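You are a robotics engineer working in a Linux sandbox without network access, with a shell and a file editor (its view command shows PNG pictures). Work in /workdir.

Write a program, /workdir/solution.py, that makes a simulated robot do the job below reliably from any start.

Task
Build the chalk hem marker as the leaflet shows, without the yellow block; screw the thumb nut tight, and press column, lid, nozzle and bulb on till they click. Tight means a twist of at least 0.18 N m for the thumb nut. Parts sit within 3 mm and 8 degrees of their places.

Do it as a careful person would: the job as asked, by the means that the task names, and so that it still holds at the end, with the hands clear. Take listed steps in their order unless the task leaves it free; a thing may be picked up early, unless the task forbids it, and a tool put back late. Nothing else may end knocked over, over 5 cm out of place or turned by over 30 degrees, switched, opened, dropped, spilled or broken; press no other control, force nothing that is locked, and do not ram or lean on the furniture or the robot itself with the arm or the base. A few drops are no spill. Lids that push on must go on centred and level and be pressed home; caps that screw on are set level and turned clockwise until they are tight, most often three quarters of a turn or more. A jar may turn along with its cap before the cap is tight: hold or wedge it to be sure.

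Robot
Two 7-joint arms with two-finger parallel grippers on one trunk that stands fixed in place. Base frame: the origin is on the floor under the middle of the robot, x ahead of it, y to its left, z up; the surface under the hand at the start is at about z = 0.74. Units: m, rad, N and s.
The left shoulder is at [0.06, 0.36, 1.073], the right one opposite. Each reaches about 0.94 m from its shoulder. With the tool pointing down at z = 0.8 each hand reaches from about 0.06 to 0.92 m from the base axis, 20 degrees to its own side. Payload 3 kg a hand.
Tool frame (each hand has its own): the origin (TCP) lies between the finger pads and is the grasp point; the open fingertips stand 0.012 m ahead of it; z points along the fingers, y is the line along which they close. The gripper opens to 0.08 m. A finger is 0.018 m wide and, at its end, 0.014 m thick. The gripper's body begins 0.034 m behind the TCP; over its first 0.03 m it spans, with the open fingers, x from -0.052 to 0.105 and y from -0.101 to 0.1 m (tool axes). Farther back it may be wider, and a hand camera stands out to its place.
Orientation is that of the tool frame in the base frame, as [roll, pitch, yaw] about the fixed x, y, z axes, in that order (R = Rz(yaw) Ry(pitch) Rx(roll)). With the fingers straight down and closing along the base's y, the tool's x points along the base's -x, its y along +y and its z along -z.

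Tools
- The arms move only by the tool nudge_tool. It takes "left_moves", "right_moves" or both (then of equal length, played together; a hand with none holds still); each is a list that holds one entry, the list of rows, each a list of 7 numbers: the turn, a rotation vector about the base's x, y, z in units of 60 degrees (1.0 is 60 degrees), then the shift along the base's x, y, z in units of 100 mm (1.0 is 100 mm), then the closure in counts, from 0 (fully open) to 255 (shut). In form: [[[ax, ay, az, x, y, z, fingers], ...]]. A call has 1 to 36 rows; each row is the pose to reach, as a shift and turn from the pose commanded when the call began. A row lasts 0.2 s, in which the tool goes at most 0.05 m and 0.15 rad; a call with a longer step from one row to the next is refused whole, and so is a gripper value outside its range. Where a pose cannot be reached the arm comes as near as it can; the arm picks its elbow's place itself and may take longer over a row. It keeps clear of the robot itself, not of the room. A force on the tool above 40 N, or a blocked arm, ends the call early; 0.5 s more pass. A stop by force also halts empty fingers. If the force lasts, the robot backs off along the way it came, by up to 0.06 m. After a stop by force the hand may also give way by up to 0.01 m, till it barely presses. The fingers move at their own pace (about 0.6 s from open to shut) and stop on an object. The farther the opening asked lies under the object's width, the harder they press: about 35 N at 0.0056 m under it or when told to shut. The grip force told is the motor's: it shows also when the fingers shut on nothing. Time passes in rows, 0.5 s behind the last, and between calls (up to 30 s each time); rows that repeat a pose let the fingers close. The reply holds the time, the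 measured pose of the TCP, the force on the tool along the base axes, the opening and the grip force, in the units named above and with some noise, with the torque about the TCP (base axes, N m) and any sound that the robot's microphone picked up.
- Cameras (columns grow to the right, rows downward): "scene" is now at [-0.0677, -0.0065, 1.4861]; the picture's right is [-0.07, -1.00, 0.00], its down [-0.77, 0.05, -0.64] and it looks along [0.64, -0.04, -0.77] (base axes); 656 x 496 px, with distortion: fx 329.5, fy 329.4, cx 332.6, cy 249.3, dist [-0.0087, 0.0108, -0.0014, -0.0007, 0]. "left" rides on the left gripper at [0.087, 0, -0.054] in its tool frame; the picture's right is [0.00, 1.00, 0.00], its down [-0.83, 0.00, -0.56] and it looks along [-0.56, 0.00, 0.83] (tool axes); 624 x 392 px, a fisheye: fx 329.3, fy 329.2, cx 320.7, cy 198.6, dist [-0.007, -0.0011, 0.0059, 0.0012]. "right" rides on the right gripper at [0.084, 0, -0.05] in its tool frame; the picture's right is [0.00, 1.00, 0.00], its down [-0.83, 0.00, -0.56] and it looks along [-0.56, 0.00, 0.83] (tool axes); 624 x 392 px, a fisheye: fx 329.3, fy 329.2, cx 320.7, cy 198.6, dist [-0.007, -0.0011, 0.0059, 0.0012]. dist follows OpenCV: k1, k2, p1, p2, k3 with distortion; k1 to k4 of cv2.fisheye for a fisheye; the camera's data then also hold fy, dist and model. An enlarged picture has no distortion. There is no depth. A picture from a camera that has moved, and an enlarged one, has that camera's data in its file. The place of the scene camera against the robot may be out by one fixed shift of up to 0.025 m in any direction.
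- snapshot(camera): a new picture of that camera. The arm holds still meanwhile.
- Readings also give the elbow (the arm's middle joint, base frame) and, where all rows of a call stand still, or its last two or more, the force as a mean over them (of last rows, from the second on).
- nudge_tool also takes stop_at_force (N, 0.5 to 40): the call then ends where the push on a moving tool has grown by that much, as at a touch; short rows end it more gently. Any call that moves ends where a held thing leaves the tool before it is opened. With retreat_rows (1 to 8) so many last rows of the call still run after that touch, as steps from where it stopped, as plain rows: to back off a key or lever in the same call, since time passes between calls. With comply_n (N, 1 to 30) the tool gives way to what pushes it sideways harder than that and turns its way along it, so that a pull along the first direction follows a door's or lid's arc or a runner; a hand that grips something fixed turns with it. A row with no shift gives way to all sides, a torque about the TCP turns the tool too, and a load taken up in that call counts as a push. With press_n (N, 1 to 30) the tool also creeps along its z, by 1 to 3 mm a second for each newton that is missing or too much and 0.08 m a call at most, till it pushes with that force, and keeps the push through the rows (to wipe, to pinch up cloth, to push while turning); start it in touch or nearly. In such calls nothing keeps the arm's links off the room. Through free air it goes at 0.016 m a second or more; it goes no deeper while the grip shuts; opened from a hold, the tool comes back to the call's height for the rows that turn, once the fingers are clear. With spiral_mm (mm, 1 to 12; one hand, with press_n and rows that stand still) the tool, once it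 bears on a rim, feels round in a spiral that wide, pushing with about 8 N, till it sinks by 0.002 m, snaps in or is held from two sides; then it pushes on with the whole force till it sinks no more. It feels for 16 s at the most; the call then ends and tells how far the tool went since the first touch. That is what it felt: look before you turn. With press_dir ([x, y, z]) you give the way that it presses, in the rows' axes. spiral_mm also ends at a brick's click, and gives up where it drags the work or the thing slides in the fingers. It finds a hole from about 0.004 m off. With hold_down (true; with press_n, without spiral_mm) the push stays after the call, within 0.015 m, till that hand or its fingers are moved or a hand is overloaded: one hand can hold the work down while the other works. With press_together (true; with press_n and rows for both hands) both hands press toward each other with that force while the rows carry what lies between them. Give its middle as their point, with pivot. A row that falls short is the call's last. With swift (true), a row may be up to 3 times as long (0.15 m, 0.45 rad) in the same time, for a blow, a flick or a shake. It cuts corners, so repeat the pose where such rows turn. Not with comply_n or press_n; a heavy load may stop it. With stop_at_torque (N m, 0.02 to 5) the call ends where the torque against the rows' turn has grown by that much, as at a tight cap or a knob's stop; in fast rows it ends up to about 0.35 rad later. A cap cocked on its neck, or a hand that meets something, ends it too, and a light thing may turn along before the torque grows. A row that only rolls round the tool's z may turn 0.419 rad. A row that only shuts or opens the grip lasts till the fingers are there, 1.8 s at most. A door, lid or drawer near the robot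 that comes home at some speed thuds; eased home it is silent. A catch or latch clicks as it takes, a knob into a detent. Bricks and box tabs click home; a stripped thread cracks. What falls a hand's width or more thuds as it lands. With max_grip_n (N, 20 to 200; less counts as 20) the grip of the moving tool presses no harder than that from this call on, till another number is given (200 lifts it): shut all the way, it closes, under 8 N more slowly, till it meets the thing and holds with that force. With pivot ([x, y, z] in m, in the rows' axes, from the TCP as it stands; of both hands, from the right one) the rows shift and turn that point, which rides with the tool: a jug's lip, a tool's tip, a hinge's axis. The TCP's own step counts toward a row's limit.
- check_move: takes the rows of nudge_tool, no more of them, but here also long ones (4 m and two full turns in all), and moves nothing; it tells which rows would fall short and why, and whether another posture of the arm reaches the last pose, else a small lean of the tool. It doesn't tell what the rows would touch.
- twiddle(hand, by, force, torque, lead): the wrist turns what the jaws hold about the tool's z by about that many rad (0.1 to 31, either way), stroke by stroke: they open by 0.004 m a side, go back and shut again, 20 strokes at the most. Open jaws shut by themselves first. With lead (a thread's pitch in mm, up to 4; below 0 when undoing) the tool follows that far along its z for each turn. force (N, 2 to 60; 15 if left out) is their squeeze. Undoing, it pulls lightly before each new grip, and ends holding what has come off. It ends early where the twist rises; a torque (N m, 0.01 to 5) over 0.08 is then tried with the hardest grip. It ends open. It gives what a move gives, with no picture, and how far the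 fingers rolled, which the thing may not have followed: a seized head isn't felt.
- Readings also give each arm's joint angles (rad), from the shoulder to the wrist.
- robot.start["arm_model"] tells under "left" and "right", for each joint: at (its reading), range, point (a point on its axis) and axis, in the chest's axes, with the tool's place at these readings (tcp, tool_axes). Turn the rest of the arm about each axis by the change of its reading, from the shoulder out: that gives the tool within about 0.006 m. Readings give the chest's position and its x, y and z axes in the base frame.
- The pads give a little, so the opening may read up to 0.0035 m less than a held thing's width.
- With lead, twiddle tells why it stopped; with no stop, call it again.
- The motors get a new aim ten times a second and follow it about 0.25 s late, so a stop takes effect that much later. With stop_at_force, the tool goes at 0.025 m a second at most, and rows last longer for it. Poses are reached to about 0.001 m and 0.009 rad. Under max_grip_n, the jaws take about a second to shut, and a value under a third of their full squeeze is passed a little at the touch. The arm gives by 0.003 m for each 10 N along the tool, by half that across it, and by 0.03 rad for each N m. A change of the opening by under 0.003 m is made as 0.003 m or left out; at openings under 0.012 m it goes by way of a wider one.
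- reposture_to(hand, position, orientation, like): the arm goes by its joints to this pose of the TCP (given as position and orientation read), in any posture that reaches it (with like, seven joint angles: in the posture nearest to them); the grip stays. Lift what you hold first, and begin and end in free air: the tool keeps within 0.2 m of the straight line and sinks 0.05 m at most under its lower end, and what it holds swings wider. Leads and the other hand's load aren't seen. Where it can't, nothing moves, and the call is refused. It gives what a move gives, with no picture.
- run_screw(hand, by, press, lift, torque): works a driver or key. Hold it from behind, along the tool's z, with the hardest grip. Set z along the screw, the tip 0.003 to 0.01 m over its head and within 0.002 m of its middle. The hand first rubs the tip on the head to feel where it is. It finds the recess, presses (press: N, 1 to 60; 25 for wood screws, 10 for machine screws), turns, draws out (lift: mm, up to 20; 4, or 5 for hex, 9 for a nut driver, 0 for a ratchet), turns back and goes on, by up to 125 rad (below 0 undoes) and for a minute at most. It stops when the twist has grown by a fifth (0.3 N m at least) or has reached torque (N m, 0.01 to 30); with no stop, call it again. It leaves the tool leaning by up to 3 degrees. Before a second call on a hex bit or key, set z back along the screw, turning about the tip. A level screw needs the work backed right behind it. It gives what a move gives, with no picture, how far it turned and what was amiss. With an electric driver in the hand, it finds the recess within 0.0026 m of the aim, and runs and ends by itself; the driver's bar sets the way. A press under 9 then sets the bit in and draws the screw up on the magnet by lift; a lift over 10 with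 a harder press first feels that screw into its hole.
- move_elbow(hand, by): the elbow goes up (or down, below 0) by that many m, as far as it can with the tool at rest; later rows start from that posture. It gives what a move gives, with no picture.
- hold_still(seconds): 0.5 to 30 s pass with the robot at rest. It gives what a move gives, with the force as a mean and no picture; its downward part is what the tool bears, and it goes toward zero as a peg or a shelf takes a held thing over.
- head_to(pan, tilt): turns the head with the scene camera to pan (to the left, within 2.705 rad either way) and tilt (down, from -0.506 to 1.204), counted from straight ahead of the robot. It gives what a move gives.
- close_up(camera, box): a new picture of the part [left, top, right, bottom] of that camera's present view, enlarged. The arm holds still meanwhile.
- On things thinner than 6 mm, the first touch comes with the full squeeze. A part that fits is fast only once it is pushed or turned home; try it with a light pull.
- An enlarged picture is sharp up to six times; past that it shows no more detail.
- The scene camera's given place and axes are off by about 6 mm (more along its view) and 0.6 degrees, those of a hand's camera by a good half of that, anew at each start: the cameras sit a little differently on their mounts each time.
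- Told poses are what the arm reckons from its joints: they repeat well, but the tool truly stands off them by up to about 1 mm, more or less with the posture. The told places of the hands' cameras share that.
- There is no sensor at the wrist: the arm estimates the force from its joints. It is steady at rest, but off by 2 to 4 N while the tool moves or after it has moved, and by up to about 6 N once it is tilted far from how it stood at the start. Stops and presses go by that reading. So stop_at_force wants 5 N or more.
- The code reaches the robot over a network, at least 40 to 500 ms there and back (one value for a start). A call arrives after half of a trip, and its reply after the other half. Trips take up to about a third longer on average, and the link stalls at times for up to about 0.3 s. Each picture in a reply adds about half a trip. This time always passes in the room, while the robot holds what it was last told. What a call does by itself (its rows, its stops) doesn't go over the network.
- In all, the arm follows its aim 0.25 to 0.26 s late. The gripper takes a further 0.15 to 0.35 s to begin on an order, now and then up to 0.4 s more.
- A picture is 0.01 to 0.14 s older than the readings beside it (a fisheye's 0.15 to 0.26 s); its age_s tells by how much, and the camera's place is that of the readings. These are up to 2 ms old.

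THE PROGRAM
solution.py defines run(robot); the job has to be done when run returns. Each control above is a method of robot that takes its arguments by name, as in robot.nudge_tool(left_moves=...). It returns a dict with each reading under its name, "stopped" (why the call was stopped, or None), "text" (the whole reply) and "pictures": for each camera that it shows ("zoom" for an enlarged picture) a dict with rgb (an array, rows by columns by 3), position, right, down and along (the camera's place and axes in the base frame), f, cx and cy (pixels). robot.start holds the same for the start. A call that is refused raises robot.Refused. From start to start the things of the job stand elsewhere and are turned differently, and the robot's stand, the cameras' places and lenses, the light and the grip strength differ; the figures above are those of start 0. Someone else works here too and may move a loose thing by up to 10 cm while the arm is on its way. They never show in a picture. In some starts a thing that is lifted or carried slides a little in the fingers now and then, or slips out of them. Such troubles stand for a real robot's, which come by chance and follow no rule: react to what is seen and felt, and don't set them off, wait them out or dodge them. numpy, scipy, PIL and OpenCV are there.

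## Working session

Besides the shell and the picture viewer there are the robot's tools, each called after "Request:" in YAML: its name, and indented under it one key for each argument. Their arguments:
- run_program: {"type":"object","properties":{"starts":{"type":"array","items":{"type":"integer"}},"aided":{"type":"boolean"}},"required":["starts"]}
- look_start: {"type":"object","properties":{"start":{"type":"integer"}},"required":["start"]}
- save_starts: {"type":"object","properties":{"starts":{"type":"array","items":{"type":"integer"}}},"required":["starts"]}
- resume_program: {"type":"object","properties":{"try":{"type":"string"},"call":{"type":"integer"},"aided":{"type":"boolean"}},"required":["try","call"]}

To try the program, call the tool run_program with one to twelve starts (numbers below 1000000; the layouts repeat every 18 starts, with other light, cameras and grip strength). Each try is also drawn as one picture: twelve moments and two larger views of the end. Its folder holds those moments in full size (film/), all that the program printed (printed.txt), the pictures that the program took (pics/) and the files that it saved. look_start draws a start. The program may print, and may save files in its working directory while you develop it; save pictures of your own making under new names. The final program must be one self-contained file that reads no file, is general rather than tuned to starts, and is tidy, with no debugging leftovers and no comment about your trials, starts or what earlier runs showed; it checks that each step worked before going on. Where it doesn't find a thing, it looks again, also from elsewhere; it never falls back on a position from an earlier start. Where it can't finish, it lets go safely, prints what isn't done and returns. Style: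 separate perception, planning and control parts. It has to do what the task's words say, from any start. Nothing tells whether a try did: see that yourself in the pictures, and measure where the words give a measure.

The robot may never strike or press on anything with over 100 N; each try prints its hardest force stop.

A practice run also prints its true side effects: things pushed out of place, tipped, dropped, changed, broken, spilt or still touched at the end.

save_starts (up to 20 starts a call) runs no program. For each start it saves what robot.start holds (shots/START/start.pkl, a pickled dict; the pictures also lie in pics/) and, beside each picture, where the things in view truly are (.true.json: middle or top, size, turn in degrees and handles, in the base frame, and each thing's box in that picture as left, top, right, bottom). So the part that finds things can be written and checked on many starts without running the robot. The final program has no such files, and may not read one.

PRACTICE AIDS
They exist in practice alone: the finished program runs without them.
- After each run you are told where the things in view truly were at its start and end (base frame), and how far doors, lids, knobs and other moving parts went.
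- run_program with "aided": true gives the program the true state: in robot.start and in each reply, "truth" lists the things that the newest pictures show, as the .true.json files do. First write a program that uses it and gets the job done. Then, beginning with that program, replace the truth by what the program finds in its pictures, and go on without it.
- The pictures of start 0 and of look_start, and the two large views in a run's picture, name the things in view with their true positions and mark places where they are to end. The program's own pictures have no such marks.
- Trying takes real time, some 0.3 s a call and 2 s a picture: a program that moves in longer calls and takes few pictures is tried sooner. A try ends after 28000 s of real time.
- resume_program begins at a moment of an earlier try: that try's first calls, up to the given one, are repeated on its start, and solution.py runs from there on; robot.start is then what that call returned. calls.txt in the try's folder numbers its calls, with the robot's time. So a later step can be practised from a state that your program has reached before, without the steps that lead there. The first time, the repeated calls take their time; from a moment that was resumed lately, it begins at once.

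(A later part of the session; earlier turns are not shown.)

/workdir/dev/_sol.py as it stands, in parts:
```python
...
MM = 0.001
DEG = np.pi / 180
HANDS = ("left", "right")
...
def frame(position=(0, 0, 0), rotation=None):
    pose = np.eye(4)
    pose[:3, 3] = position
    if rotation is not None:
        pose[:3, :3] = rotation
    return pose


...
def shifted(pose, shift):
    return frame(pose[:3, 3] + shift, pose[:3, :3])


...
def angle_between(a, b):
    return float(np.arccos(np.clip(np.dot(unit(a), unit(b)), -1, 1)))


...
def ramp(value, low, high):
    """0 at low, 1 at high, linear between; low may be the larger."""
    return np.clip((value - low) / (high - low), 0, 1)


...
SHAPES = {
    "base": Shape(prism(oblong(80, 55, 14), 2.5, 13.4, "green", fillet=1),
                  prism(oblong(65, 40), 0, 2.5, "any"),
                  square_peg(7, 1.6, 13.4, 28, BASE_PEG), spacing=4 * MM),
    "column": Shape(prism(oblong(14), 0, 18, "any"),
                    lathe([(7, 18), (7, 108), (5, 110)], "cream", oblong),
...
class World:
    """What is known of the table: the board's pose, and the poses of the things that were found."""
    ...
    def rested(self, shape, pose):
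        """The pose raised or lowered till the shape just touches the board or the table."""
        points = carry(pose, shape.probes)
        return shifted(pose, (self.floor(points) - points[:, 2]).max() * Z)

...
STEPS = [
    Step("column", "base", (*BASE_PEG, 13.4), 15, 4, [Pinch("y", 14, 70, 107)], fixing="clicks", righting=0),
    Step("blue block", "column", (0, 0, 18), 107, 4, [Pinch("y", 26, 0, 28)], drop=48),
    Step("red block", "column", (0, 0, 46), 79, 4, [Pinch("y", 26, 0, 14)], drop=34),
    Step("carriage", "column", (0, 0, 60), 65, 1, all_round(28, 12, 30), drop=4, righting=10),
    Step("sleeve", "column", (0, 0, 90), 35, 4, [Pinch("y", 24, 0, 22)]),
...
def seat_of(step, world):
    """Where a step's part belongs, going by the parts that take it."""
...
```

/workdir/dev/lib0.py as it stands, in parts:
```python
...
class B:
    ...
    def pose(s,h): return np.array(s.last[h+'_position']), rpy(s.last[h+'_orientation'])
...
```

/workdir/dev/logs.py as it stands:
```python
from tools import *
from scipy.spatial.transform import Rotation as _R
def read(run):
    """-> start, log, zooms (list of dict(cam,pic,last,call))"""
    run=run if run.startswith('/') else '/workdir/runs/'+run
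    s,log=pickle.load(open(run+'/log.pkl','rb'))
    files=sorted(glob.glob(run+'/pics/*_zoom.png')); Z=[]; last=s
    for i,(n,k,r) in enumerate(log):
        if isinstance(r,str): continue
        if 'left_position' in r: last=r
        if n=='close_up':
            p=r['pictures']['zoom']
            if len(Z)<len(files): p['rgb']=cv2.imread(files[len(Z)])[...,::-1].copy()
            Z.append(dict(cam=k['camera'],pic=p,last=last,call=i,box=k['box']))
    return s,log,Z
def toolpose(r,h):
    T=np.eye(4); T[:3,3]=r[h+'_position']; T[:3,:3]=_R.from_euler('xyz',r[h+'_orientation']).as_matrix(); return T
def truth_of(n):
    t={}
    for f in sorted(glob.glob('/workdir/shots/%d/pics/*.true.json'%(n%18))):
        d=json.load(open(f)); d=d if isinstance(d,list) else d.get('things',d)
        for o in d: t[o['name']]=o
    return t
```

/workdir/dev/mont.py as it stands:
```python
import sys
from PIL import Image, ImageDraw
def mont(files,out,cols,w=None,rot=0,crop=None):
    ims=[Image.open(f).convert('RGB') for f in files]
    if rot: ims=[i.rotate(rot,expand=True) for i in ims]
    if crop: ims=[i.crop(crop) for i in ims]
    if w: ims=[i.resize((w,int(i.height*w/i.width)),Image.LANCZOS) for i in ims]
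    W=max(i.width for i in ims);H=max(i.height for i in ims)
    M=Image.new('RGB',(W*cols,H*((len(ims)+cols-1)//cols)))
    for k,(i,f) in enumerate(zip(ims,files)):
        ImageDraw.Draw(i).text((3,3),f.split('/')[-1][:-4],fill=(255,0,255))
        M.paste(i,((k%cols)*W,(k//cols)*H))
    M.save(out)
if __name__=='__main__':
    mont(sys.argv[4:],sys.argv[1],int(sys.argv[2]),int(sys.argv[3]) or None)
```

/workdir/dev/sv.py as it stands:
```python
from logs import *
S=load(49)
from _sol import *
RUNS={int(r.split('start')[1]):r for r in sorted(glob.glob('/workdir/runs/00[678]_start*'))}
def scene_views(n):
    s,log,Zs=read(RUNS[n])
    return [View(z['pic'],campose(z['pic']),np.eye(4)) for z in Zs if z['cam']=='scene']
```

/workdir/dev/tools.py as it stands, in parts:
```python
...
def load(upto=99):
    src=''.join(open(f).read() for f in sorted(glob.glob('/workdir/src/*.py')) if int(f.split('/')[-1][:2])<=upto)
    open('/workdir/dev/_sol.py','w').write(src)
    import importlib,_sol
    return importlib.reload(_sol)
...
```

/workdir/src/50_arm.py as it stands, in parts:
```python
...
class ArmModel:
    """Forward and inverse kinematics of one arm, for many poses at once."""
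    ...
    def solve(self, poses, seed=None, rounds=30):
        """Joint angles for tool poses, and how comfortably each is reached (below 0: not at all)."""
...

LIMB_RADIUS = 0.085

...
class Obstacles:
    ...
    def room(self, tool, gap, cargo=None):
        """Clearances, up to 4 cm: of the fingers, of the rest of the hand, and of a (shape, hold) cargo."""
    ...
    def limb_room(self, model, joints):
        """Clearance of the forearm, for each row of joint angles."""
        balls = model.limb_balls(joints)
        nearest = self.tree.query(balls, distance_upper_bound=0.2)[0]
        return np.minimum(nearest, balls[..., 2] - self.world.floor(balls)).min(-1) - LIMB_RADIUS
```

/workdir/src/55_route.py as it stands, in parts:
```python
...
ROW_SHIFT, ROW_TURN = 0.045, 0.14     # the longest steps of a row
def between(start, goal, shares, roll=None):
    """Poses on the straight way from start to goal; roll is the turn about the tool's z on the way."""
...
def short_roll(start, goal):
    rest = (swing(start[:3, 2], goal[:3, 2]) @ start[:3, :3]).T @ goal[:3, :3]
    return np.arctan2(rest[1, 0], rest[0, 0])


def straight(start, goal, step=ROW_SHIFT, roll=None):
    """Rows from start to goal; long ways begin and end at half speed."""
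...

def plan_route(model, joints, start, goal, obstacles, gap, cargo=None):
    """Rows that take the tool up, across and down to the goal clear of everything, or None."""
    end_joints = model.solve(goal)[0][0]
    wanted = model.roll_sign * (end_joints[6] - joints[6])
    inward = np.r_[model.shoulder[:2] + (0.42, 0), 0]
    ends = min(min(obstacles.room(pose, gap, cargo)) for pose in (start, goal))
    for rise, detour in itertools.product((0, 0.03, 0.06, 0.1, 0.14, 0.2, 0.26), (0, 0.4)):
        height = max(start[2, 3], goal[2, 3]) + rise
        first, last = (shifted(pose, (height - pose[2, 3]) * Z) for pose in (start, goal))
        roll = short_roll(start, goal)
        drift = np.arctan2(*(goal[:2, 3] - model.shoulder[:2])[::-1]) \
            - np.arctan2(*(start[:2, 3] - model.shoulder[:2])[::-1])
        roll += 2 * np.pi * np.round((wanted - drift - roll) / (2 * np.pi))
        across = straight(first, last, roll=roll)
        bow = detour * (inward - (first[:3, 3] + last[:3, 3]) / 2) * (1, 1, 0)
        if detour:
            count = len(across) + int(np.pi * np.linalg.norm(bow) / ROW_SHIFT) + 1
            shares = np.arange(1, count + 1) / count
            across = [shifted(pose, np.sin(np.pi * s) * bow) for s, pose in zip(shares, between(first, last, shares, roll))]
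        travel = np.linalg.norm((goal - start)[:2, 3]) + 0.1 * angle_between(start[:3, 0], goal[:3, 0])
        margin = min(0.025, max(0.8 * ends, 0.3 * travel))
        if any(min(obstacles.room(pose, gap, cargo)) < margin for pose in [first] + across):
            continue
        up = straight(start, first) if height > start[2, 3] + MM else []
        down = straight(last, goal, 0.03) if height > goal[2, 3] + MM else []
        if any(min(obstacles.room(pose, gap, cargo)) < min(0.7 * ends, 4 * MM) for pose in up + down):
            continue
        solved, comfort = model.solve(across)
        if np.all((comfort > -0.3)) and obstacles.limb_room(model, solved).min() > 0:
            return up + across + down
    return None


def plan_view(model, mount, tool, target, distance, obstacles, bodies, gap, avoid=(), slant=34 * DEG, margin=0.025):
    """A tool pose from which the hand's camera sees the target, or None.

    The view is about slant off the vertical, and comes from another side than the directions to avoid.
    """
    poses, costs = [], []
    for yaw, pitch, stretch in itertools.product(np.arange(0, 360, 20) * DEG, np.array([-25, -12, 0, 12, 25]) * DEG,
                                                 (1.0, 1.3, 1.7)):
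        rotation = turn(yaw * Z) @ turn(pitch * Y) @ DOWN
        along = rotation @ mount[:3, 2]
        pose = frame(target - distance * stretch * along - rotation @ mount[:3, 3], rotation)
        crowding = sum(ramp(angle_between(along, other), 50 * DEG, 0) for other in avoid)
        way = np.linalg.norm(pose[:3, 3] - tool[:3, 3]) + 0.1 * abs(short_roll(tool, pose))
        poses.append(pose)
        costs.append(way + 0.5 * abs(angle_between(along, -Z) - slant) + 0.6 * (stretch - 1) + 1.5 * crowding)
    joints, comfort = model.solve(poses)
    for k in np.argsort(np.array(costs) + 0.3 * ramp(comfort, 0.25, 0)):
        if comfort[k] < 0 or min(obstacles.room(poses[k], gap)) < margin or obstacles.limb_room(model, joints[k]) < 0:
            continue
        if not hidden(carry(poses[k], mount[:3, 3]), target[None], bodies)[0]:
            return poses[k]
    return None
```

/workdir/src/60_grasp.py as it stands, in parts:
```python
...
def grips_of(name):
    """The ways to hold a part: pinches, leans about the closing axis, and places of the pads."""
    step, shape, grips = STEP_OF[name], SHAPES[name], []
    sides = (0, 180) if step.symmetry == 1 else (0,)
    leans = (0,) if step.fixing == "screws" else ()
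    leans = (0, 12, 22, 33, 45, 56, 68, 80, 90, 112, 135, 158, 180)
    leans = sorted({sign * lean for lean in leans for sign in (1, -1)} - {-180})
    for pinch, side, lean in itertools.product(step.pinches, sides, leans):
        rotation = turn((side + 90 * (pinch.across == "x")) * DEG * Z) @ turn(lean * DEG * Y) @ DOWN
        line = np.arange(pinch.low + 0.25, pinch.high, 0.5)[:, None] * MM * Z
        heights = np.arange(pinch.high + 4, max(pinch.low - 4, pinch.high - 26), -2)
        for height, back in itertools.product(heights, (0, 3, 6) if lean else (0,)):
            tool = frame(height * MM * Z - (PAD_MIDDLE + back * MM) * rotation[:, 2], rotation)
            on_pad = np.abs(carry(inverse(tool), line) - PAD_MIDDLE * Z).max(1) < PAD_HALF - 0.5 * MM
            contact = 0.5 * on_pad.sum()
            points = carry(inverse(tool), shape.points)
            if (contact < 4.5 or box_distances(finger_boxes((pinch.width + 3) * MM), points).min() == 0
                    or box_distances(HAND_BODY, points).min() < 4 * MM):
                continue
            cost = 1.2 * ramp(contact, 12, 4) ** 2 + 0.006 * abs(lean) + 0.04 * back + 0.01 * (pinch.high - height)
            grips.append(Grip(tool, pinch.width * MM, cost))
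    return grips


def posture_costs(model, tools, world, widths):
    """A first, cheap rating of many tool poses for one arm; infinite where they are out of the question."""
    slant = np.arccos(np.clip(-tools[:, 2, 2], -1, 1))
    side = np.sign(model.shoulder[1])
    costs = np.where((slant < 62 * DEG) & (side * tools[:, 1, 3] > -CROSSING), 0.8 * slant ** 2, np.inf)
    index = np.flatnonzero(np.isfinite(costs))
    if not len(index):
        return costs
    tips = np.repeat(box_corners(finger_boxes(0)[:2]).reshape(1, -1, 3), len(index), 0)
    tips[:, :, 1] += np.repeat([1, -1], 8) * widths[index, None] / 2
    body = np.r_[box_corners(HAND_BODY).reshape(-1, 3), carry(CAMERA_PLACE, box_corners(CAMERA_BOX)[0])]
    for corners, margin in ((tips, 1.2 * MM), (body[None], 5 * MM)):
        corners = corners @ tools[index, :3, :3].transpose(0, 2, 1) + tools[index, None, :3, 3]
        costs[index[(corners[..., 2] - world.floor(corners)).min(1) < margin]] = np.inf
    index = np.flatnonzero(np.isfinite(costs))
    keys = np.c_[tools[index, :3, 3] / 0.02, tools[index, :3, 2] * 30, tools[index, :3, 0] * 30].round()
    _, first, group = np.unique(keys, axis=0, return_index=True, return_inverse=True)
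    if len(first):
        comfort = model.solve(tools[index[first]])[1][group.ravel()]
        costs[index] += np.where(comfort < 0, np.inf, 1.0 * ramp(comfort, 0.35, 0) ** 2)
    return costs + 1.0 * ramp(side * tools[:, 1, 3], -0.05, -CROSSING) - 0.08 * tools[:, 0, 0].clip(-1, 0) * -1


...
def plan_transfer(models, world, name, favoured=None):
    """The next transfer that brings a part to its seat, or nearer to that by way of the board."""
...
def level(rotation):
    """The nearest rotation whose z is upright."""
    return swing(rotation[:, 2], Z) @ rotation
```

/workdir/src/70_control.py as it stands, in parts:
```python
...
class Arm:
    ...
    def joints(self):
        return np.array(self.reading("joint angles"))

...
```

```bash
cd /workdir && ls; ls runs; ls runs/004_start0 runs/004_start0/pics | head -60; ls *.png; cat dev/bundle2.py dev/pm.py dev/t5.py dev/t7.py
```

```text
build.sh
dev
pics
runs
shots
solution.py
src
start0
002_start0
003_start0
004_start0
005_start0
006_start0
006_start3
006_start7
007_start1
007_start10
007_start2
007_start4
007_start5
007_start6
007_start8
007_start9
008_start11
008_start12
008_start13
008_start14
008_start15
008_start16
008_start17
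runs/004_start0:
calls.txt
film
film.png
log.pkl
pics
printed.txt
solution.py

runs/004_start0/pics:
000_left.json
000_left.png
000_right.json
000_right.png
000_scene.json
000_scene.png
005_zoom.json
005_zoom.png
010_zoom.json
010_zoom.png
015_zoom.json
015_zoom.png
020_zoom.json
020_zoom.png
025_zoom.json
025_zoom.png
030_zoom.json
030_zoom.png
035_zoom.json
035_zoom.png
040_zoom.json
040_zoom.png
045_zoom.json
045_zoom.png
050_zoom.json
050_zoom.png
055_zoom.json
055_zoom.png
060_zoom.json
060_zoom.png
065_zoom.json
065_zoom.png
070_zoom.json
070_zoom.png
075_zoom.json
075_zoom.png
080_zoom.json
080_zoom.png
085_zoom.json
085_zoom.png
090_zoom.json
090_zoom.png
095_zoom.json
095_zoom.png
099_zoom.json
099_zoom.png
104_zoom.json
104_zoom.png
109_zoom.json
109_zoom.png
from logs import *
S=load(30)
from _sol import *
import scipy.sparse as sp
from scipy.sparse.linalg import splu
def dT(x): return frame(x[:3]*1e-3,turn(x[3:]*DEG))
def bundle(models,objs,views,mounts,reaches,msig=(10,1),vsig=(.35,.05),dsig=1.5,fixed=(),quiet=False):
    """models: name->(fn,params); objs: key->dict(model,T,[sig]); views: dict(v,hand,cam,objs,d,[rigid],[others])"""
    for reach in reaches:
        sh={n:f(p) for n,(f,p) in models.items()}; obs=[]
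        for vi,w in enumerate(views):
            v=w['v']; v.tool=w['cam']; v.mount=dT(mounts[w['hand']])@dT(w['d']); w['sup']={}
            for n in w['objs']:
                o=objs[n]; s=sh[o['model']]
                size=v.pixel_size(carry(o['T'],s.middle)); r=max(reach*1e-3/size,3)
                m=Matches(s,o['T'],v,w.get('others',[])+[(sh[objs[k]['model']],objs[k]['T']) for k in w['objs'] if k!=n],r)
                if m.count<8: continue
                e,wt,_,_=m.residuals(o['T'],max(r*.6,1.2)); w['sup'][n]=m.support(o['T'],1.5).mean()
                obs.append((vi,n,m.line,e,wt,max(r*.3,.6)))
        idx={};N=0
        def alloc(k,n):
            nonlocal N; idx[k]=np.arange(N,N+n); N+=n
        for h in mounts: alloc(('m',h),6)
        for vi in range(len(views)): alloc(('v',vi),6)
        for n in objs: alloc(('T',n),6)
        alt={}
        for n,(f,p) in models.items():
            alloc(('p',n),len(p)); alt[n]=[]
            for k in p:
                q=dict(p); q[k]+=0.002; s2=None if (n,k) in fixed or dsig<.01 else f(q)
                alt[n].append(s2 if s2 is not None and len(s2.edge_ends)==len(sh[n].edge_ends) else None)
        rows=[]
        for vi,n,l,e,wt,s in obs:
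            w=views[vi];v=w['v'];o=objs[n];mo=o['model']
            def pix(sh,T,mount):
                v.mount=mount; eye=carry(inverse(T),v.camera[:3,3])
                return np.sum(v.project(carry(T,edge_points(sh,l.index,l.share,eye)[0]))*l.normals,1)
            m0=dT(mounts[w['hand']])@dT(w['d']); p0=pix(sh[mo],o['T'],m0); E=np.eye(6)*1e-3
            Jm=np.array([(pix(sh[mo],o['T'],m0@dT(d))-p0)/1e-3 for d in E]).T
            Jt=np.array([(pix(sh[mo],o['T']@dT(d),m0)-p0)/1e-3 for d in E]).T
            Jp=np.array([0*p0 if s2 is None else (pix(s2,o['T'],m0)-p0)/.002 for s2 in alt[mo]]).reshape(-1,len(p0)).T
            J=np.c_[Jm,Jm,Jt,Jp]; J[np.abs(J)>200]=0; v.mount=m0
            rows.append((np.r_[idx['m',w['hand']],idx['v',vi],idx['T',n],idx['p',mo]],J,e,wt,s))
        P=np.zeros(N);x0=np.zeros(N)
        for h in mounts: P[idx['m',h]]=1/np.repeat(msig,3)**2; x0[idx['m',h]]=mounts[h] if msig[0]>1 else 0
        for vi,w in enumerate(views): P[idx['v',vi]]=1e8 if w.get('rigid') else 1/np.repeat(vsig,3)**2; x0[idx['v',vi]]=w['d']
        for n,o in objs.items(): P[idx['T',n]]=1/np.array(o.get('sig',[3]*6))**2
        for n in models: P[idx['p',n]]=1/dsig**2
        x=np.zeros(N)
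        for it in range(6):
            H=np.diag(P); g=-P*x0
            for I,J,e,wt,s in rows:
                r=e-J@x[I]; W=wt/(1+(r/(s*(3 if it<2 else 1.5)))**2)/(3*s)**2
                H[np.ix_(I,I)]+=(J.T*W)@J; g[I]+=(J.T*W)@e
            x=np.linalg.solve(H,g)
        for h in mounts: mounts[h]=mounts[h]+x[idx['m',h]]
        for vi,w in enumerate(views): w['d']=w['d']+x[idx['v',vi]]; w['v'].mount=dT(mounts[w['hand']])@dT(w['d'])
        for n,o in objs.items(): o['T']=o['T']@dT(x[idx['T',n]])
        for n,(f,p) in models.items():
            for k,d in zip(list(p),x[idx['p',n]]): p[k]+=d
    sd=np.sqrt(np.diag(np.linalg.inv(H)))
    if not quiet:
        for n,(f,p) in models.items(): print(n,' '.join('%s=%.2f%s'%(k,v,'?' if s>.25 else '') for (k,v),s in zip(p.items(),sd[idx['p',n]])))
    return {h:sd[idx['m',h]] for h in mounts}
from tools import *
S=load(30)
from _sol import *
def block(h):
    def f(p): return Shape(lathe([(p['o'],0),(p['o'],p['h']),(p['i'],p['h']),(p['i'],0)],h,oblong,fillet=0.6,hollow=True),spacing=.02)
    return f
def lid(p): return Shape(lathe([(p['r'],0),(p['r'],p['h']-p['c']),(p['r']-p['c'],p['h']),(p['i2'],p['h']),(p['i'],p['h']-p['c2']),(p['i'],10),(14,10),(14,0)],'black',hollow=True),spacing=.02)
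def jar(p): return Shape(lathe([(p['r'],0),(p['r'],p['b0']),(p['r'],p['b1']),(p['r'],p['s']),(p['n'],p['s']),(p['n'],p['h']-p['c']),(p['n']-p['c'],p['h']),(p['i'],p['h']),(p['i'],p['l'])],['white','blue','white','white','white','white','white','white'],fillet=0),spacing=.02)
def sieve(p): return Shape(lathe([(p['r'],0),(p['r'],p['h']),(p['i'],p['h']),(p['i'],p['l'])],'brass'),spacing=.02)
def pipe(p): return Shape(prism(oblong(p['w'],p['l']),p['z'],p['h'],'brass',fillet=p['f']),*[lathe([(p['t'],0),(p['r'],p['c']),(p['r'],p['z'])],'brass',at=(0,s*p['d'])) for s in (1,-1)],spacing=.02)
def gon(r): 
    c=disc(r,12); return np.array([c[k]+(c[(k+1)%12]-c[k])*j/3 for k in range(12) for j in range(3)])
def nut(p): return Shape(loft([(gon(p['r']),0),(gon(p['r']),p['h']),(disc(p['i'],36),p['h']),(disc(p['i'],36),0)],'brass',hollow=True),spacing=.02)
def nozzle(p):
    fan=np.array([[p['f0'],-p['w']],[-p['f0'],-p['w']],[-p['f1'],-p['l']+p['e']],[-p['f1'],-p['l']],[p['f1'],-p['l']],[p['f1'],-p['l']+p['e']]])
    sq=np.array([oblong(p['w'])[k]+(oblong(p['w'])[(k+1)%4]-oblong(p['w'])[k])*j/6 for k in range(4) for j in range(6)])
    c=lambda r: np.roll(disc(r,24),-3,0)
    return Shape(loft([(sq,0),(sq,p['h']),(c(p['i2']),p['h']),(c(p['i']),p['h']-1),(c(p['i']),p['h']-9)],'cream',fillet=0.0),prism(fan,p['z0'],p['z1'],'cream',fillet=p['fil']),spacing=.02)
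BZ=[11,14,18,23,28,33,38,43,47,51,54]
def bulb(p): return Shape(lathe([(p['n'],0),(p['n'],p['nh']),(7,p['nh']+.01)]+[(p['r%d'%i],z) for i,z in enumerate(BZ) if i]+[(3,p['h'])],['black','black']+['red']*len(BZ)),spacing=.02)
def peg(w,c,z0,z1,at): return lathe([(w,z0),(w,z1-c),(w-c,z1)],'any',oblong,at=at)
def base(p): return Shape(prism(oblong(p['a'],p['b'],p['c']),0,p['h'],'green',fillet=p['f']),peg(p['w'],p['pc'],p['h'],p['ph'],(p['x'],p['y'])),spacing=.02)
def carriage(p):
    pl=np.array([[p['x%d'%i],p['y%d'%i]] for i in range(8)])
    return Shape(lathe([(p['o'],0),(p['o'],p['h']),(p['i'],p['h']),(p['i'],0)],'green',oblong,fillet=0.8,hollow=True),
      prism(pl,0,p['t'],'green',fillet=1),
      lathe([(p['co'],p['t']),(p['co'],p['ch']),(p['ci2'],p['ch']),(p['ci'],p['ch']-1),(p['ci'],p['t'])],'green',at=(p['cx'],0),hollow=True),
      peg(p['w'],p['pc'],p['t'],p['ph'],(p['cx'],p['ny'])),
      lathe([(p['br'],p['t']),(p['br'],p['bh']-1.5),(p['br']-1,p['bh'])],'brass',at=(p['bx'],0)),spacing=.02)
def column(p): return Shape(prism(oblong(p['fo']),0,p['fh'],'any',fillet=p['ff']),lathe([(p['w'],p['fh']),(p['w'],p['s']),(p['w2'],p['t'])],'cream',oblong),lathe([(p['r'],p['t']),(p['r'],p['h']-p['c']),(p['r']-p['c'],p['h'])],'any'),spacing=.02)
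M={
'lid':(lid,dict(r=17,h=15,c=.8,i2=4,i=3.2,c2=1)),
'jar':(jar,dict(r=16,b0=10,b1=26,s=33,n=13.5,h=42,c=1,i=10.8,l=25)),
'sieve':(sieve,dict(r=10,h=13,i=9,l=10)),
'pipe':(pipe,dict(w=6,l=27,z=8,h=20,f=1.5,t=1.5,r=2.7,c=1.5,d=20)),
'nut':(nut,dict(r=15,h=11,i=3.3)),
'blue':(block('blue'),dict(o=13,h=28,i=7.5)),
'red':(block('red'),dict(o=13,h=14,i=7.5)),
'sleeve':(block('black'),dict(o=12,h=22,i=7.5)),
'nozzle':(nozzle,dict(w=8,h=49,f0=5,f1=13,l=37,e=2,z0=0.5,z1=6.5,i2=4,i=3.2,fil=1)),
'bulb':(bulb,dict(n=8,nh=11,h=56,**{'r%d'%i:r for i,r in enumerate([8,10,13,16,18,19,19,17.5,15.5,12,7.5]) if i})),
'base':(base,dict(a=80,b=55,c=10,h=14,f=2,w=6,pc=1,ph=28,x=50,y=25)),
'carriage':(carriage,dict(o=13,h=30,i=7.3,t=5,co=18.5,ch=15,ci2=17,ci=16.5,cx=-42,w=4,pc=1,ph=14,ny=-38,br=3.5,bh=15,bx=-85,
   **{k+str(i):v for i,q in enumerate([(-13,16),(-27,22),(-94,17),(-98,12),(-98,-12),(-53,-46),(-27,-46),(-13,-16)]) for k,v in zip('xy',q)})),
'column':(column,dict(fo=14,fh=18,ff=.8,w=7,s=107,w2=5,t=110,r=3,h=125,c=.8)),
}
def pad(s):
    def f(p):
        sec=lambda w,t:np.array([[w,0],[w,t],[-w,t],[-w,0]])*[s,s]
        return Shape(loft([(sec(p['w0'],p['t0']),p['z0']),(sec(p['w1'],p['t1']),p['z1'])],'black'),spacing=.02)
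    return f
from bundle2 import *
def pads(p):
    out=[]
    for s in (1,-1):
        sec=lambda a,b,w:s*np.array([[w,40+a],[w,40+b],[-w,40+b],[-w,40+a]])
        out.append(loft([(sec(p['a'],p['b'],p['w']),p['z0']),(sec(p['a'],p['b1'],p['w']),p['z1'])],'black'))
        out.append(loft([(sec(p['b']-1.2,p['c']+3,p['w']),p['z0']-4),(sec(p['b']-1.2,p['c']+2,p['w']),p['z0']-.01)],'white'))
    return Shape(*out,spacing=.02)
def pads(p):
    return Shape(*[loft([(s*np.array([[w,40+a],[w,40+b],[-w,40+b],[-w,40+a]]),z) for a,b,w,z in((p['a'],p['b'],p['w'],p['z0']),(p['a'],p['b1'],p['w'],p['z1']))],'black') for s in (1,-1)],spacing=.02)
def peg(w,c,z0,z1,at): return lathe([(w,z0),(w,z1-c),(w-c,z1)],'any',oblong,at=at)
def base(p): return Shape(prism(oblong(p["a"],p["b"],p["c"]),p["z"],p['h'],'green',fillet=p['f']),lathe([(p['w'],p['h']),(p['w'],p['ph']-p['pz']),(p['w2'],p['ph'])],'any',oblong,at=(p['x'],p['y'])),spacing=.02)
if __name__=='__main__':
    models=dict(base=(base,dict(a=80,b=55,c=14,h=14,f=1.3,w=7,w2=5.5,pz=1.7,ph=28,x=48,y=12,z=2.5)),pads=(pads,dict(a=.5,b=8.5,b1=8.5,w=8.8,z0=-6.3,z1=8.3)))
    objs={'pads':dict(model='pads',T=np.eye(4),sig=[1e-4]*6)};views=[];mounts={}
    for run in sys.argv[1:]:
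        s,log,Zs=read(run); n=int(run.split('start')[1]); o=truth_of(n)['hem marker base']
        objs[run]=dict(model='base',T=frame(np.r_[o['centre'][:2],.749],turn(o['yaw']*DEG*Z)))
        for h in HANDS:
            told=inverse(toolpose(s,h))@campose(s['pictures'][h]); zz=[z for z in Zs if z['cam']==h]
            g=np.median(zz[0]['pic']['rgb'][:150].reshape(-1,3),0)
            v=View(zz[1]['pic'],np.eye(4),told,g); sh=pads(models['pads'][1])
            fits=[fit_pose(sh,frame(told[:3,2]*d*MM),[v],[.006]*3+[.006]*3,reach=5*MM,prior=np.eye(4),pivot=told[:3,3]) for d in (-12,-6,0,6,12)]
            f=max(fits,key=lambda f:f.support); D=inverse(told)@inverse(f.pose)@told
            mounts[run,h]=np.r_[D[:3,3]*1e3,turn_vector(D[:3,:3])/DEG]; print(run,h,[round(q.support,2) for q in fits],mounts[run,h].round(2),told[:3,3].round(4))
            for k,z in enumerate(zz):
                views.append(dict(v=View(z['pic'],np.eye(4),np.eye(4),g),hand=(run,h),cam=told if k==1 else campose(z['pic']),objs=['pads' if k==1 else run],d=np.zeros(6),rigid=k==1))
    fx=[('base','a'),('base','b'),('base','ph')]
    bundle(models,objs,views,mounts,[4,3,2,1.5],dsig=.001)
    sd=bundle(models,objs,views,mounts,[2,1.5,1,1,.7,.7,.5,.5,.5],fixed=fx)
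    for h in mounts: print(h,mounts[h].round(2),sd[h].round(2))
    for n,o in objs.items(): print(n,(o['T'][:3,3]*1e3).round(1),angle_between(o['T'][:3,2],Z)/DEG)
    print(np.array([w['d'] for w in views]).std(0))
    sheet([overlay(S,w['v'],[(models[objs[n]['model']][0](models[objs[n]['model']][1]),objs[n]['T']) for n in w['objs']],2,count=300) for w in views[1::4]],'a.png',3,620)
from sv import *
from multiprocessing import Pool
NAMES={'hem marker base':'base','blue gauge block':'blue block','red gauge block':'red block','yellow gauge block':'yellow block','marker carriage':'carriage','top sleeve':'sleeve','chalk jar':'jar','chalk sieve':'sieve','feed pipe':'pipe','scale column':'column','thumb nut':'nut','jar lid':'lid','fan nozzle':'nozzle','puffer bulb':'bulb'}
D=pickle.load(open('scenes.pkl','rb'))
def getview(n):
    v=View.__new__(View); v.__dict__.update(D[n][0]); v.image=v.image.astype(np.float32); w=World(D[n][1]); w.poses['leaflet']=D[n][2]; return v,w
def job(n):
    cv2.setNumThreads(1)
    v,w=getview(n); t=time.time(); ALL.clear(); got=find_parts(v,w,list(SYMMETRY)); T={NAMES[k]:o for k,o in truth_of(n).items() if k in NAMES}
    line='%d (%.0fs)'%(n,time.time()-t)
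    for name in SYMMETRY:
        mid=lambda s:carry(s.pose,SHAPES[name].middle)
        wrong=max([s.score for s in ALL if s.name==name and np.linalg.norm(mid(s)-T[name]['centre'])>.02]+[0])
        if name not in got: line+=' [%s MISSING %s]'%(name,[round(s.score,2) for s in ALL if s.name==name]); continue
        s=got[name]; e=np.linalg.norm(mid(s)-T[name]['centre'])*1e3; dt=angle_between(s.pose[:3,2],Z)/DEG-T[name]['tilt']
        bad=e>(6 if name!='carriage' else 12) or abs(dt)>8 or s.score<.55 or wrong>s.score-.15
        if bad:
            for q in [s]+[q for q in ALL if q.name==name and q.score==wrong and wrong>s.score-.15]:
                cv2.imwrite('tmp/%02d_%s_%.2f.png'%(n,name.split()[0],q.score),cv2.resize(overlay(S,v,[(SHAPES[name],q.pose)],2,count=90),(200,200))[...,::-1])
        if bad: line+=' [%s e%.0f dt%.0f %.2f/%.2f]'%(name,e,dt,s.score,wrong)
    print(line,flush=True)
    w.poses.update({k:s.pose for k,s in got.items()})
    return n,w.board,w.poses
if __name__=='__main__':
    import os; os.system('rm -rf tmp; mkdir tmp')
    ns=[int(a) for a in sys.argv[1:]] or range(18)
    try: W=pickle.load(open('worlds.pkl','rb'))
    except: W={}
    for n,b,p in Pool(2).map(job,ns): W[n]=(b,p)
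    pickle.dump(W,open('worlds.pkl','wb'))
    os.system('python3 mont.py a.png 10 190 tmp/*.png')ls: cannot access '*.png': No such file or directory
```

View /workdir/start0/pics/000_scene.png

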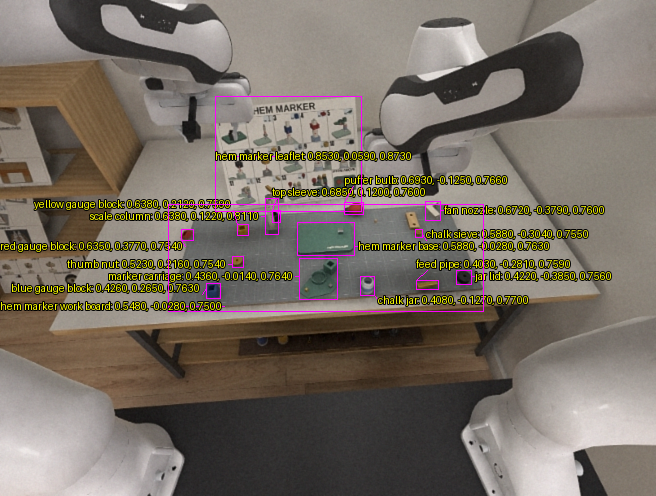

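```bash
cd /workdir && ls pics runs/002_start0/pics runs/003_start0/pics runs/005_start0/pics dev/*.png dev/*.pkl; cat runs/003_start0/calls.txt | head -40
```

```text
dev/a.png
dev/b.png
dev/b1.pkl
dev/b2.pkl
dev/c.png
dev/m0.png
dev/m1.png
dev/m2.png
dev/scenes.pkl
dev/worlds.pkl

pics:

runs/002_start0/pics:
000_left.json
000_left.png
000_right.json
000_right.png
000_scene.json
000_scene.png
001_zoom.json
001_zoom.png
002_zoom.json
002_zoom.png
003_zoom.json
003_zoom.png
004_zoom.json
004_zoom.png
005_zoom.json
005_zoom.png
006_zoom.json
006_zoom.png
007_zoom.json
007_zoom.png
008_zoom.json
008_zoom.png
009_zoom.json
009_zoom.png
010_zoom.json
010_zoom.png

runs/003_start0/pics:
000_left.json
000_left.png
000_right.json
000_right.png
000_scene.json
000_scene.png
003_left.json
003_left.png
004_zoom.json
004_zoom.png
005_zoom.json
005_zoom.png
006_zoom.json
006_zoom.png
007_zoom.json
007_zoom.png
008_zoom.json
008_zoom.png
009_zoom.json
009_zoom.png
010_zoom.json
010_zoom.png
011_zoom.json
011_zoom.png
012_zoom.json
012_zoom.png
013_zoom.json
013_zoom.png
014_zoom.json
014_zoom.png
015_zoom.json
015_zoom.png
016_zoom.json
016_zoom.png
017_zoom.json
017_zoom.png
018_zoom.json
018_zoom.png

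runs/005_start0/pics:
000_left.json
000_left.png
000_right.json
000_right.png
000_scene.json
000_scene.png
044_zoom.json
044_zoom.png
047_zoom.json
047_zoom.png
050_zoom.json
050_zoom.png
055_zoom.json
055_zoom.png
057_zoom.json
057_zoom.png
059_zoom.json
059_zoom.png
062_zoom.json
062_zoom.png
1 1.4 s nudge_tool
2 2.7 s nudge_tool
3 2.8 s snapshot
4 2.8 s close_up
5 2.9 s close_up
6 3.0 s close_up
7 3.1 s close_up
8 3.1 s close_up
9 3.2 s close_up
10 3.3 s close_up
11 3.4 s close_up
12 3.5 s close_up
13 3.5 s close_up
14 3.6 s close_up
15 3.7 s close_up
16 3.8 s close_up
17 3.9 s close_up
18 4.0 s close_up
```

```bash
cd /workdir/dev && cat mont.py && python3 mont.py a.png 5 330 $(ls ../runs/003_start0/pics/0{04,05,06,07,08,09,10,11,12,13,14,15,16,17,18}_zoom.png)
```

```text
import sys
from PIL import Image, ImageDraw
def mont(files,out,cols,w=None,rot=0,crop=None):
    ims=[Image.open(f).convert('RGB') for f in files]
    if rot: ims=[i.rotate(rot,expand=True) for i in ims]
    if crop: ims=[i.crop(crop) for i in ims]
    if w: ims=[i.resize((w,int(i.height*w/i.width)),Image.LANCZOS) for i in ims]
    W=max(i.width for i in ims);H=max(i.height for i in ims)
    M=Image.new('RGB',(W*cols,H*((len(ims)+cols-1)//cols)))
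    for k,(i,f) in enumerate(zip(ims,files)):
        ImageDraw.Draw(i).text((3,3),f.split('/')[-1][:-4],fill=(255,0,255))
        M.paste(i,((k%cols)*W,(k//cols)*H))
    M.save(out)
if __name__=='__main__':
    mont(sys.argv[4:],sys.argv[1],int(sys.argv[2]),int(sys.argv[3]) or None)
```

View /workdir/dev/a.png

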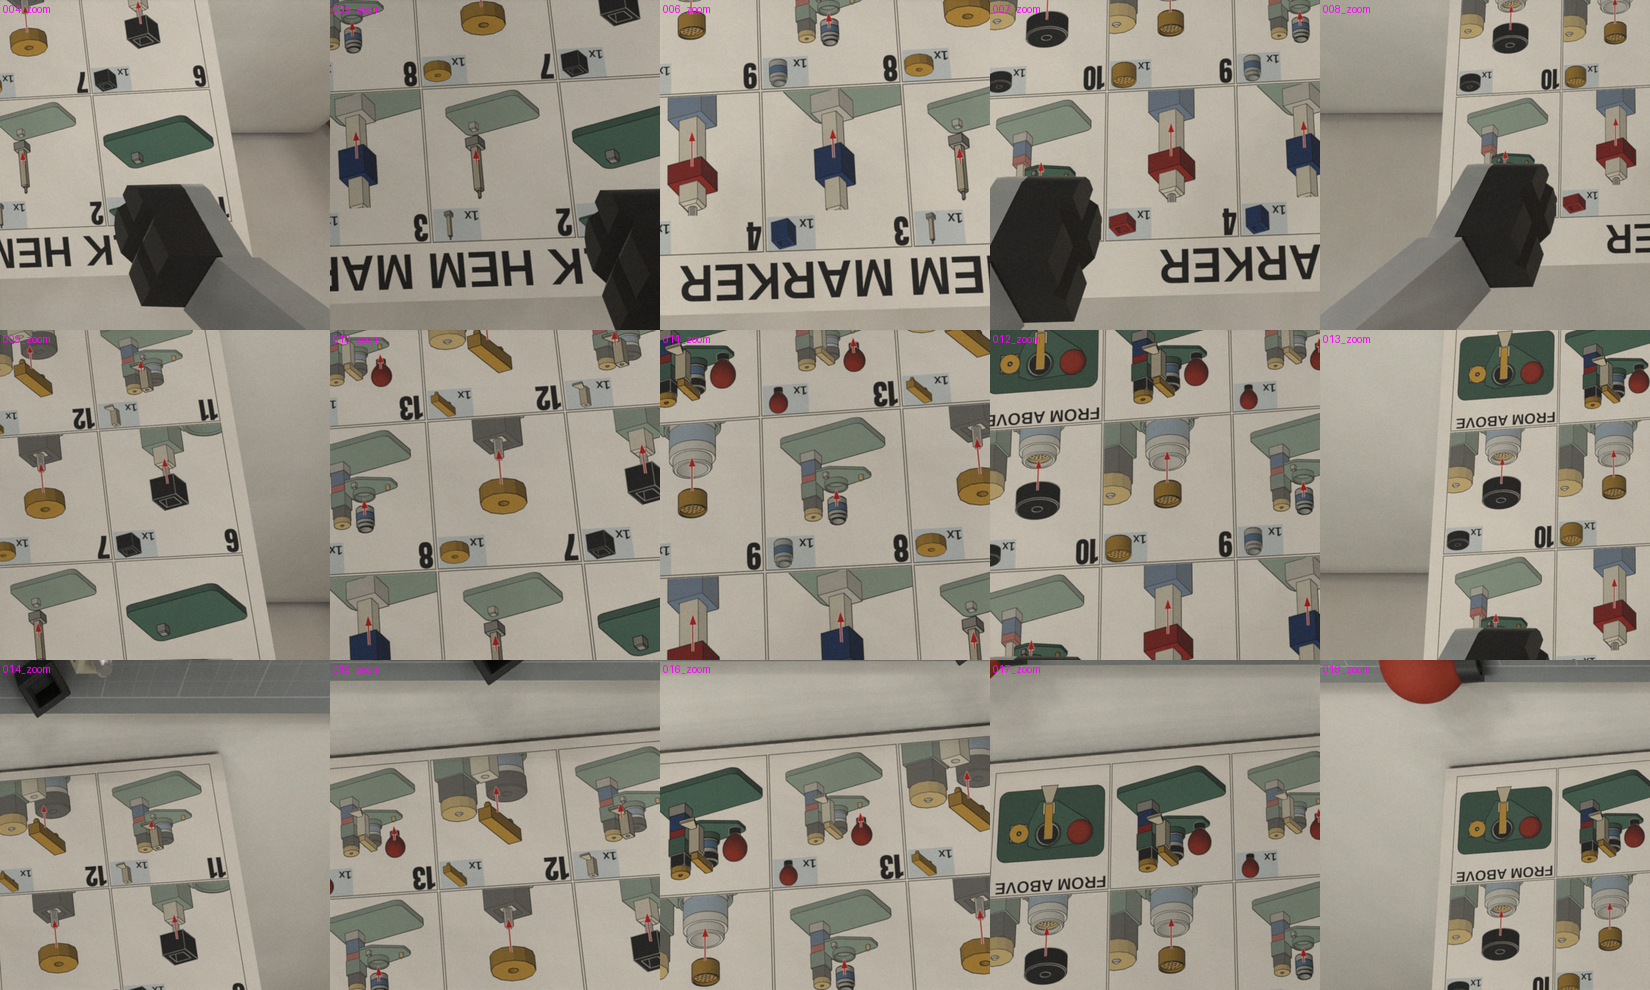

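```bash
cd /workdir && python3 - <<'E'
s=open('src/55_route.py').read()
a=s.index('def plan_route'); b=s.index('def plan_view')
s=s[:a]+'''def plan_route(model, joints, start, goal, obstacles, gap, cargo=None):
    """Rows that take the tool up, across and down to the goal clear of everything, or None."""
    bearings = [np.arctan2(*(pose[:2, 3] - model.shoulder[:2])[::-1]) for pose in (start, goal)]
    wanted = model.roll_sign * (model.solve(goal)[0][0, 6] - joints[6]) - (bearings[1] - bearings[0])
    roll = short_roll(start, goal)
    roll += 2 * np.pi * np.round((wanted - roll) / (2 * np.pi))
    inward = np.r_[model.shoulder[:2] + (0.42, 0), 0]
    ends = min(min(obstacles.room(pose, gap, cargo)) for pose in (start, goal))
    travel = np.linalg.norm((goal - start)[:2, 3]) + 0.1 * (abs(roll) + angle_between(start[:3, 2], goal[:3, 2]))
    margin = min(0.025, max(0.8 * ends, 0.3 * travel))

    def clear(poses, least):
        return all(min(obstacles.room(pose, gap, cargo)) >= least for pose in poses)

    for rise, detour in itertools.product((0, 0.02, 0.04, 0.07, 0.1, 0.13, 0.17, 0.21, 0.26), (0, 0.4)):
        height = min(start[2, 3], goal[2, 3]) + rise
        first, last = (shifted(pose, max(height - pose[2, 3], 0) * Z) for pose in (start, goal))
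        across = straight(first, last, roll=roll)
        if detour:
            bow = detour * (inward - (first[:3, 3] + last[:3, 3]) / 2) * (1, 1, 0)
            shares = np.linspace(0, 1, len(across) + int(np.pi * np.linalg.norm(bow) / ROW_SHIFT) + 2)[1:]
            across = [shifted(pose, np.sin(np.pi * s) * bow) for s, pose in zip(shares, between(first, last, shares, roll))]
        up = straight(start, first) if height > start[2, 3] else []
        down = straight(last, goal, 0.03) if height > goal[2, 3] else []
        if clear([first, last] + across, margin) and clear(up + down, min(0.7 * ends, 4 * MM)):
            solved, comfort = model.solve(up + across + down)
            if comfort.min() > -0.1 and obstacles.limb_room(model, solved).min() > -0.01:
                return up + across + down
    return None


'''+s[b:]
s=s.replace('''np.argsort(np.array(costs) + 0.3 * ramp(comfort, 0.25, 0)):
        if comfort[k] < 0 or''','''np.argsort(np.array(costs) + 0.8 * ramp(comfort, 0.6, 0.1)):
        if comfort[k] < 0.1 or''')
open('src/55_route.py','w').write(s)
s=open('src/60_grasp.py').read()
s=s.replace('''    leans = (0,) if step.fixing == "screws" else ()\n''','')
s=s.replace(''' - 0.08 * tools[:, 0, 0].clip(-1, 0) * -1''','')
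open('src/60_grasp.py','w').write(s)
E
cat > dev/t8.py <<'E'
from logs import *
S=load(60)
from _sol import *
from multiprocessing import Pool
W=pickle.load(open('worlds.pkl','rb'))
def job(n):
    st=pickle.load(open('/workdir/shots/%d/start.pkl'%n,'rb'))
    models={h:ArmModel(st['arm_model'][h],np.array(st['chest position'])) for h in HANDS}
    w=World(W[n][0]); w.poses.update(W[n][1]); line='%2d'%n; hand=None; T0=time.time()
    for step in STEPS:
        for k in range(4):
            t0=time.time(); t=plan_transfer(models,w,step.name,hand)
            if t is None: line+=' [%s NONE]'%step.name; break
            hand=t.hand; put=t.goal@t.grip.tool
            sl=lambda T:angle_between(T[:3,2],-Z)/DEG
            line+=' %s%s:%s%.0f/%.0f'%(step.name[:3],'' if t.final else '*',hand[0].upper(),sl(t.pick),sl(put))
            if time.time()-t0>4: line+='(%.0fs)'%(time.time()-t0)
            if t.final: break
            g=t.goal
            w.poses[step.name]=w.rested(SHAPES[step.name],frame(g[:3,3],level(g[:3,:3]))) if g[2,2]>.8 else g
        w.poses[step.name]=seat_of(step,w)
    print(line,'%.0fs'%(time.time()-T0),flush=True)
if __name__=='__main__':
    Pool(2).map(job,[int(a) for a in sys.argv[1:]] or range(18),1)
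E
cd dev; export OMP_NUM_THREADS=1 OPENBLAS_NUM_THREADS=1; timeout 560 python3 t8.py 0 1
```

```text
multiprocessing.pool.RemoteTraceback: 
"""
Traceback (most recent call last):
  File "/workdir/dev/t8.py", line 12, in job
    t0=time.time(); t=plan_transfer(models,w,step.name,hand)
                      ~~~~~~~~~~~~~^^^^^^^^^^^^^^^^^^^^^^^^^
  File "/workdir/dev/_sol.py", line 1458, in plan_transfer
    transfer, cost = join(pick, table_end(models, world, name, spot, attitude, 15 * DEG), False, favoured)
                     ~~~~^^^^^^^^^^^^^^^^^^^^^^^^^^^^^^^^^^^^^^^^^^^^^^^^^^^^^^^^^^^^^^^^^^^^^^^^^^^^^^^^^
  File "/workdir/dev/_sol.py", line 1414, in join
    there = put.best(hand, g, limit - own - pick.bounds[hand][g].min())
  File "/workdir/dev/_sol.py", line 1321, in best
    cost, opening = self.check(self.models[hand], self.tools[g, k], self.grips[g])
                    ~~~~~~~~~~^^^^^^^^^^^^^^^^^^^^^^^^^^^^^^^^^^^^^^^^^^^^^^^^^^^^
  File "/workdir/dev/_sol.py", line 1397, in check
    opening = min(grip.width + 2 * RELEASE, OPEN)
                                            ^^^^
NameError: name 'OPEN' is not defined
"""

The above exception was the direct cause of the following exception:

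Traceback (most recent call last):
  File "/workdir/dev/t8.py", line 24, in <module>
    Pool(2).map(job,[int(a) for a in sys.argv[1:]] or range(18),1)
    ~~~~~~~~~~~^^^^^^^^^^^^^^^^^^^^^^^^^^^^^^^^^^^^^^^^^^^^^^^^^^^
NameError: name 'OPEN' is not defined
```

```bash
cd /workdir && sed -i '/^OPEN = 0.08$/d' src/70_control.py && sed -i 's/^LIMB_RADIUS = 0.085$/LIMB_RADIUS = 0.085\nOPEN = 0.08     # the widest opening of the fingers/' src/50_arm.py && cd dev && export OMP_NUM_THREADS=1 OPENBLAS_NUM_THREADS=1; timeout 560 python3 t8.py 0 1
```

```text
 1 col:L0/0 blu:L9/33 red:L1/0 car:L9/12 sle:L11/12 nut:L0/0 jar:R1/0 sie:R0/0 lid:R0/0 noz*:R11/10(18s) noz*:R45/45(10s) noz:R0/0 pip:R11/12 bul*:R9/2(10s) bul:L45/33 53s
 0 col:L0/1 blu:L12/11 red:L19/11 car:L3/1(4s) sle:L0/1 nut:L0/1 jar:R12/12 sie:R0/1 lid:R12/11 noz*:R5/0(17s) noz*:R34/51(20s) noz:R12/11 pip:R19/23 bul:R22/56 58s
```

```bash
cd /workdir/dev && export OMP_NUM_THREADS=1 OPENBLAS_NUM_THREADS=1; timeout 575 python3 t8.py 2 3 4 5 6 7 8 9 10 11 12 13 14 15 16 17
```

```text
 2 col:R0/1 blu:L22/1 red:L12/12 car:R12/12 sle:R1/1 nut:L0/1 jar:R12/12 sie:R0/1 lid:R0/1 noz*:R5/0(18s) noz*:L34/56(19s) noz:L0/1 pip:R13/12 bul:R26/56(14s) 63s
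 3 col:L0/1 blu:L12/11 red:L2/1 car:L10/12 sle:L11/11 nut*:L19/15(13s) nut:L0/1 jar:R12/12 sie:R2/1 lid:R0/1 [nozzle NONE] pip:R12/13 bul*:R10/10(20s) bul:R22/56 65s
 4 col:R0/0 blu:L1/0 red:L1/0 car:R13/12 sle:R1/0 nut:L20/0 jar:R1/0 sie:R0/0 lid:R12/12 noz*:R45/45(9s) noz:R12/12 pip:R11/12 bul:L40/33 23s
 5 col:L0/0 blu:L0/0 red:L1/0 car:L3/0 sle:L45/45(5s) nut:L0/0 jar:L1/0 sie:R12/12 lid:R12/12 noz*:R4/0(16s) noz*:R34/51(15s) noz:R0/0 pip:R13/12 bul*:R13/10(15s) bul:L33/45 61s
 6 col:L12/12 blu:L12/12 red:L7/12 car:R3/0 sle:L12/12 nut:L0/0 jar:R16/22 sie:R0/0(4s) lid:R0/0 noz*:R34/56(10s) noz:R0/0 pip:R12/12 [bulb NONE] 60s
 8 col:L0/0 blu:L12/12 red:L0/0 car:L3/0 sle:L11/12 nut:L0/0 jar:L10/33 sie:R0/0 lid:R0/0 noz*:R4/0(15s) noz*:R34/51(19s) noz:R0/0 pip:R12/12 bul*:R15/12(23s) bul:L45/33 71s
 7 col:L0/0 blu:L0/0 red:L0/0 car:R10/12 sle:R1/0 nut:L0/0 jar:R0/0 sie:R0/0 lid:R12/12 noz*:R6/0(14s) noz*:R34/56(15s) noz:R12/12 pip*:R34/30(5s) pip:R60/45 bul*:L7/10(56s) bul:L22/56 101s
 9 col:L0/0 blu:L12/12 red:L7/22 car:R2/0 sle:R2/0 nut:R0/0 jar:R0/0 sie:R11/12(5s) lid:R12/12 [nozzle NONE] pip:R13/12 bul:L42/33 39s
10 col:L0/0 blu:L0/0 red:L0/0 car:L3/0 sle:R1/0 nut:L0/0 jar:L12/12 sie:R0/0 lid:R0/0 noz*:R5/0(15s) noz*:R45/45(9s) noz:R0/0 pip:R14/12 bul*:L21/2(17s) bul:L33/45 52s
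12 col:L0/1 blu:L22/21 red:L12/11 car:L12/11 sle:L1/1 nut:L0/1 jar:L0/1 sie:R12/11 lid:R12/11 noz*:R11/10(16s) noz*:R10/10(31s) noz*:R10/10(32s) noz*:R10/10(32s) pip:R19/23 bul:R29/44 126s
11 col:L0/0 blu:L0/0 red:L21/22 car:L9/12 sle:L1/0 nut:L0/0 jar:R12/12 sie:R12/12 lid:R0/0 noz*:R11/10(14s) noz*:R10/10(31s) noz*:R10/10(32s) noz*:R10/10(32s) pip*:R19/7(5s) pip*:R7/7(7s) pip*:R7/7(7s) pip*:R7/7(7s) bul*:R11/2(20s) bul:L33/45 163s
13 col:L0/0 blu:L0/0 red:L13/12 car:L9/12 sle:L11/12 nut:L0/0 jar:L13/12(15s) sie:R12/12 lid:R0/0 noz*:R5/0(15s) noz*:R45/45(12s) noz:L0/0 pip:R10/12 bul:L17/56 55s
15 col:L0/1 blu:L12/11 red:R3/32 car:R13/11 sle:R21/11 nut:L0/1 jar:L11/11 sie:R12/11 lid:R12/11 [nozzle NONE] pip:R12/13 bul:R30/44 24s
14 col:L0/1 blu:L12/11 red:L12/11 car:L10/13 sle:L1/1 nut:L0/1 jar:R12/11 sie*:R22/38(19s) sie:R12/11 lid:R12/11 noz*:R22/56(7s) noz:R12/11 pip:R22/23 bul*:R11/10(53s) bul:R45/32 92s
16 col:L12/12 blu:L12/12 red:L12/12 car:R4/0 sle:R1/0 nut*:L11/12(7s) nut:R0/0 jar:R12/12 sie:R0/0(5s) lid:R0/0 noz*:R6/0(19s) noz*:L45/45(9s) noz:L0/0 pip:R11/12 bul*:R7/2 bul:L33/45 49s
17 col:L0/1 blu:L12/11 red:L0/1 car:R11/12 sle:R1/1 nut:R0/1 jar*:R11/10(13s) jar:L34/55 sie:R0/1 lid:R12/11 noz*:R5/0(15s) noz*:L34/51(19s) noz:L12/13 pip:R11/13 bul:L33/44 59s
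```

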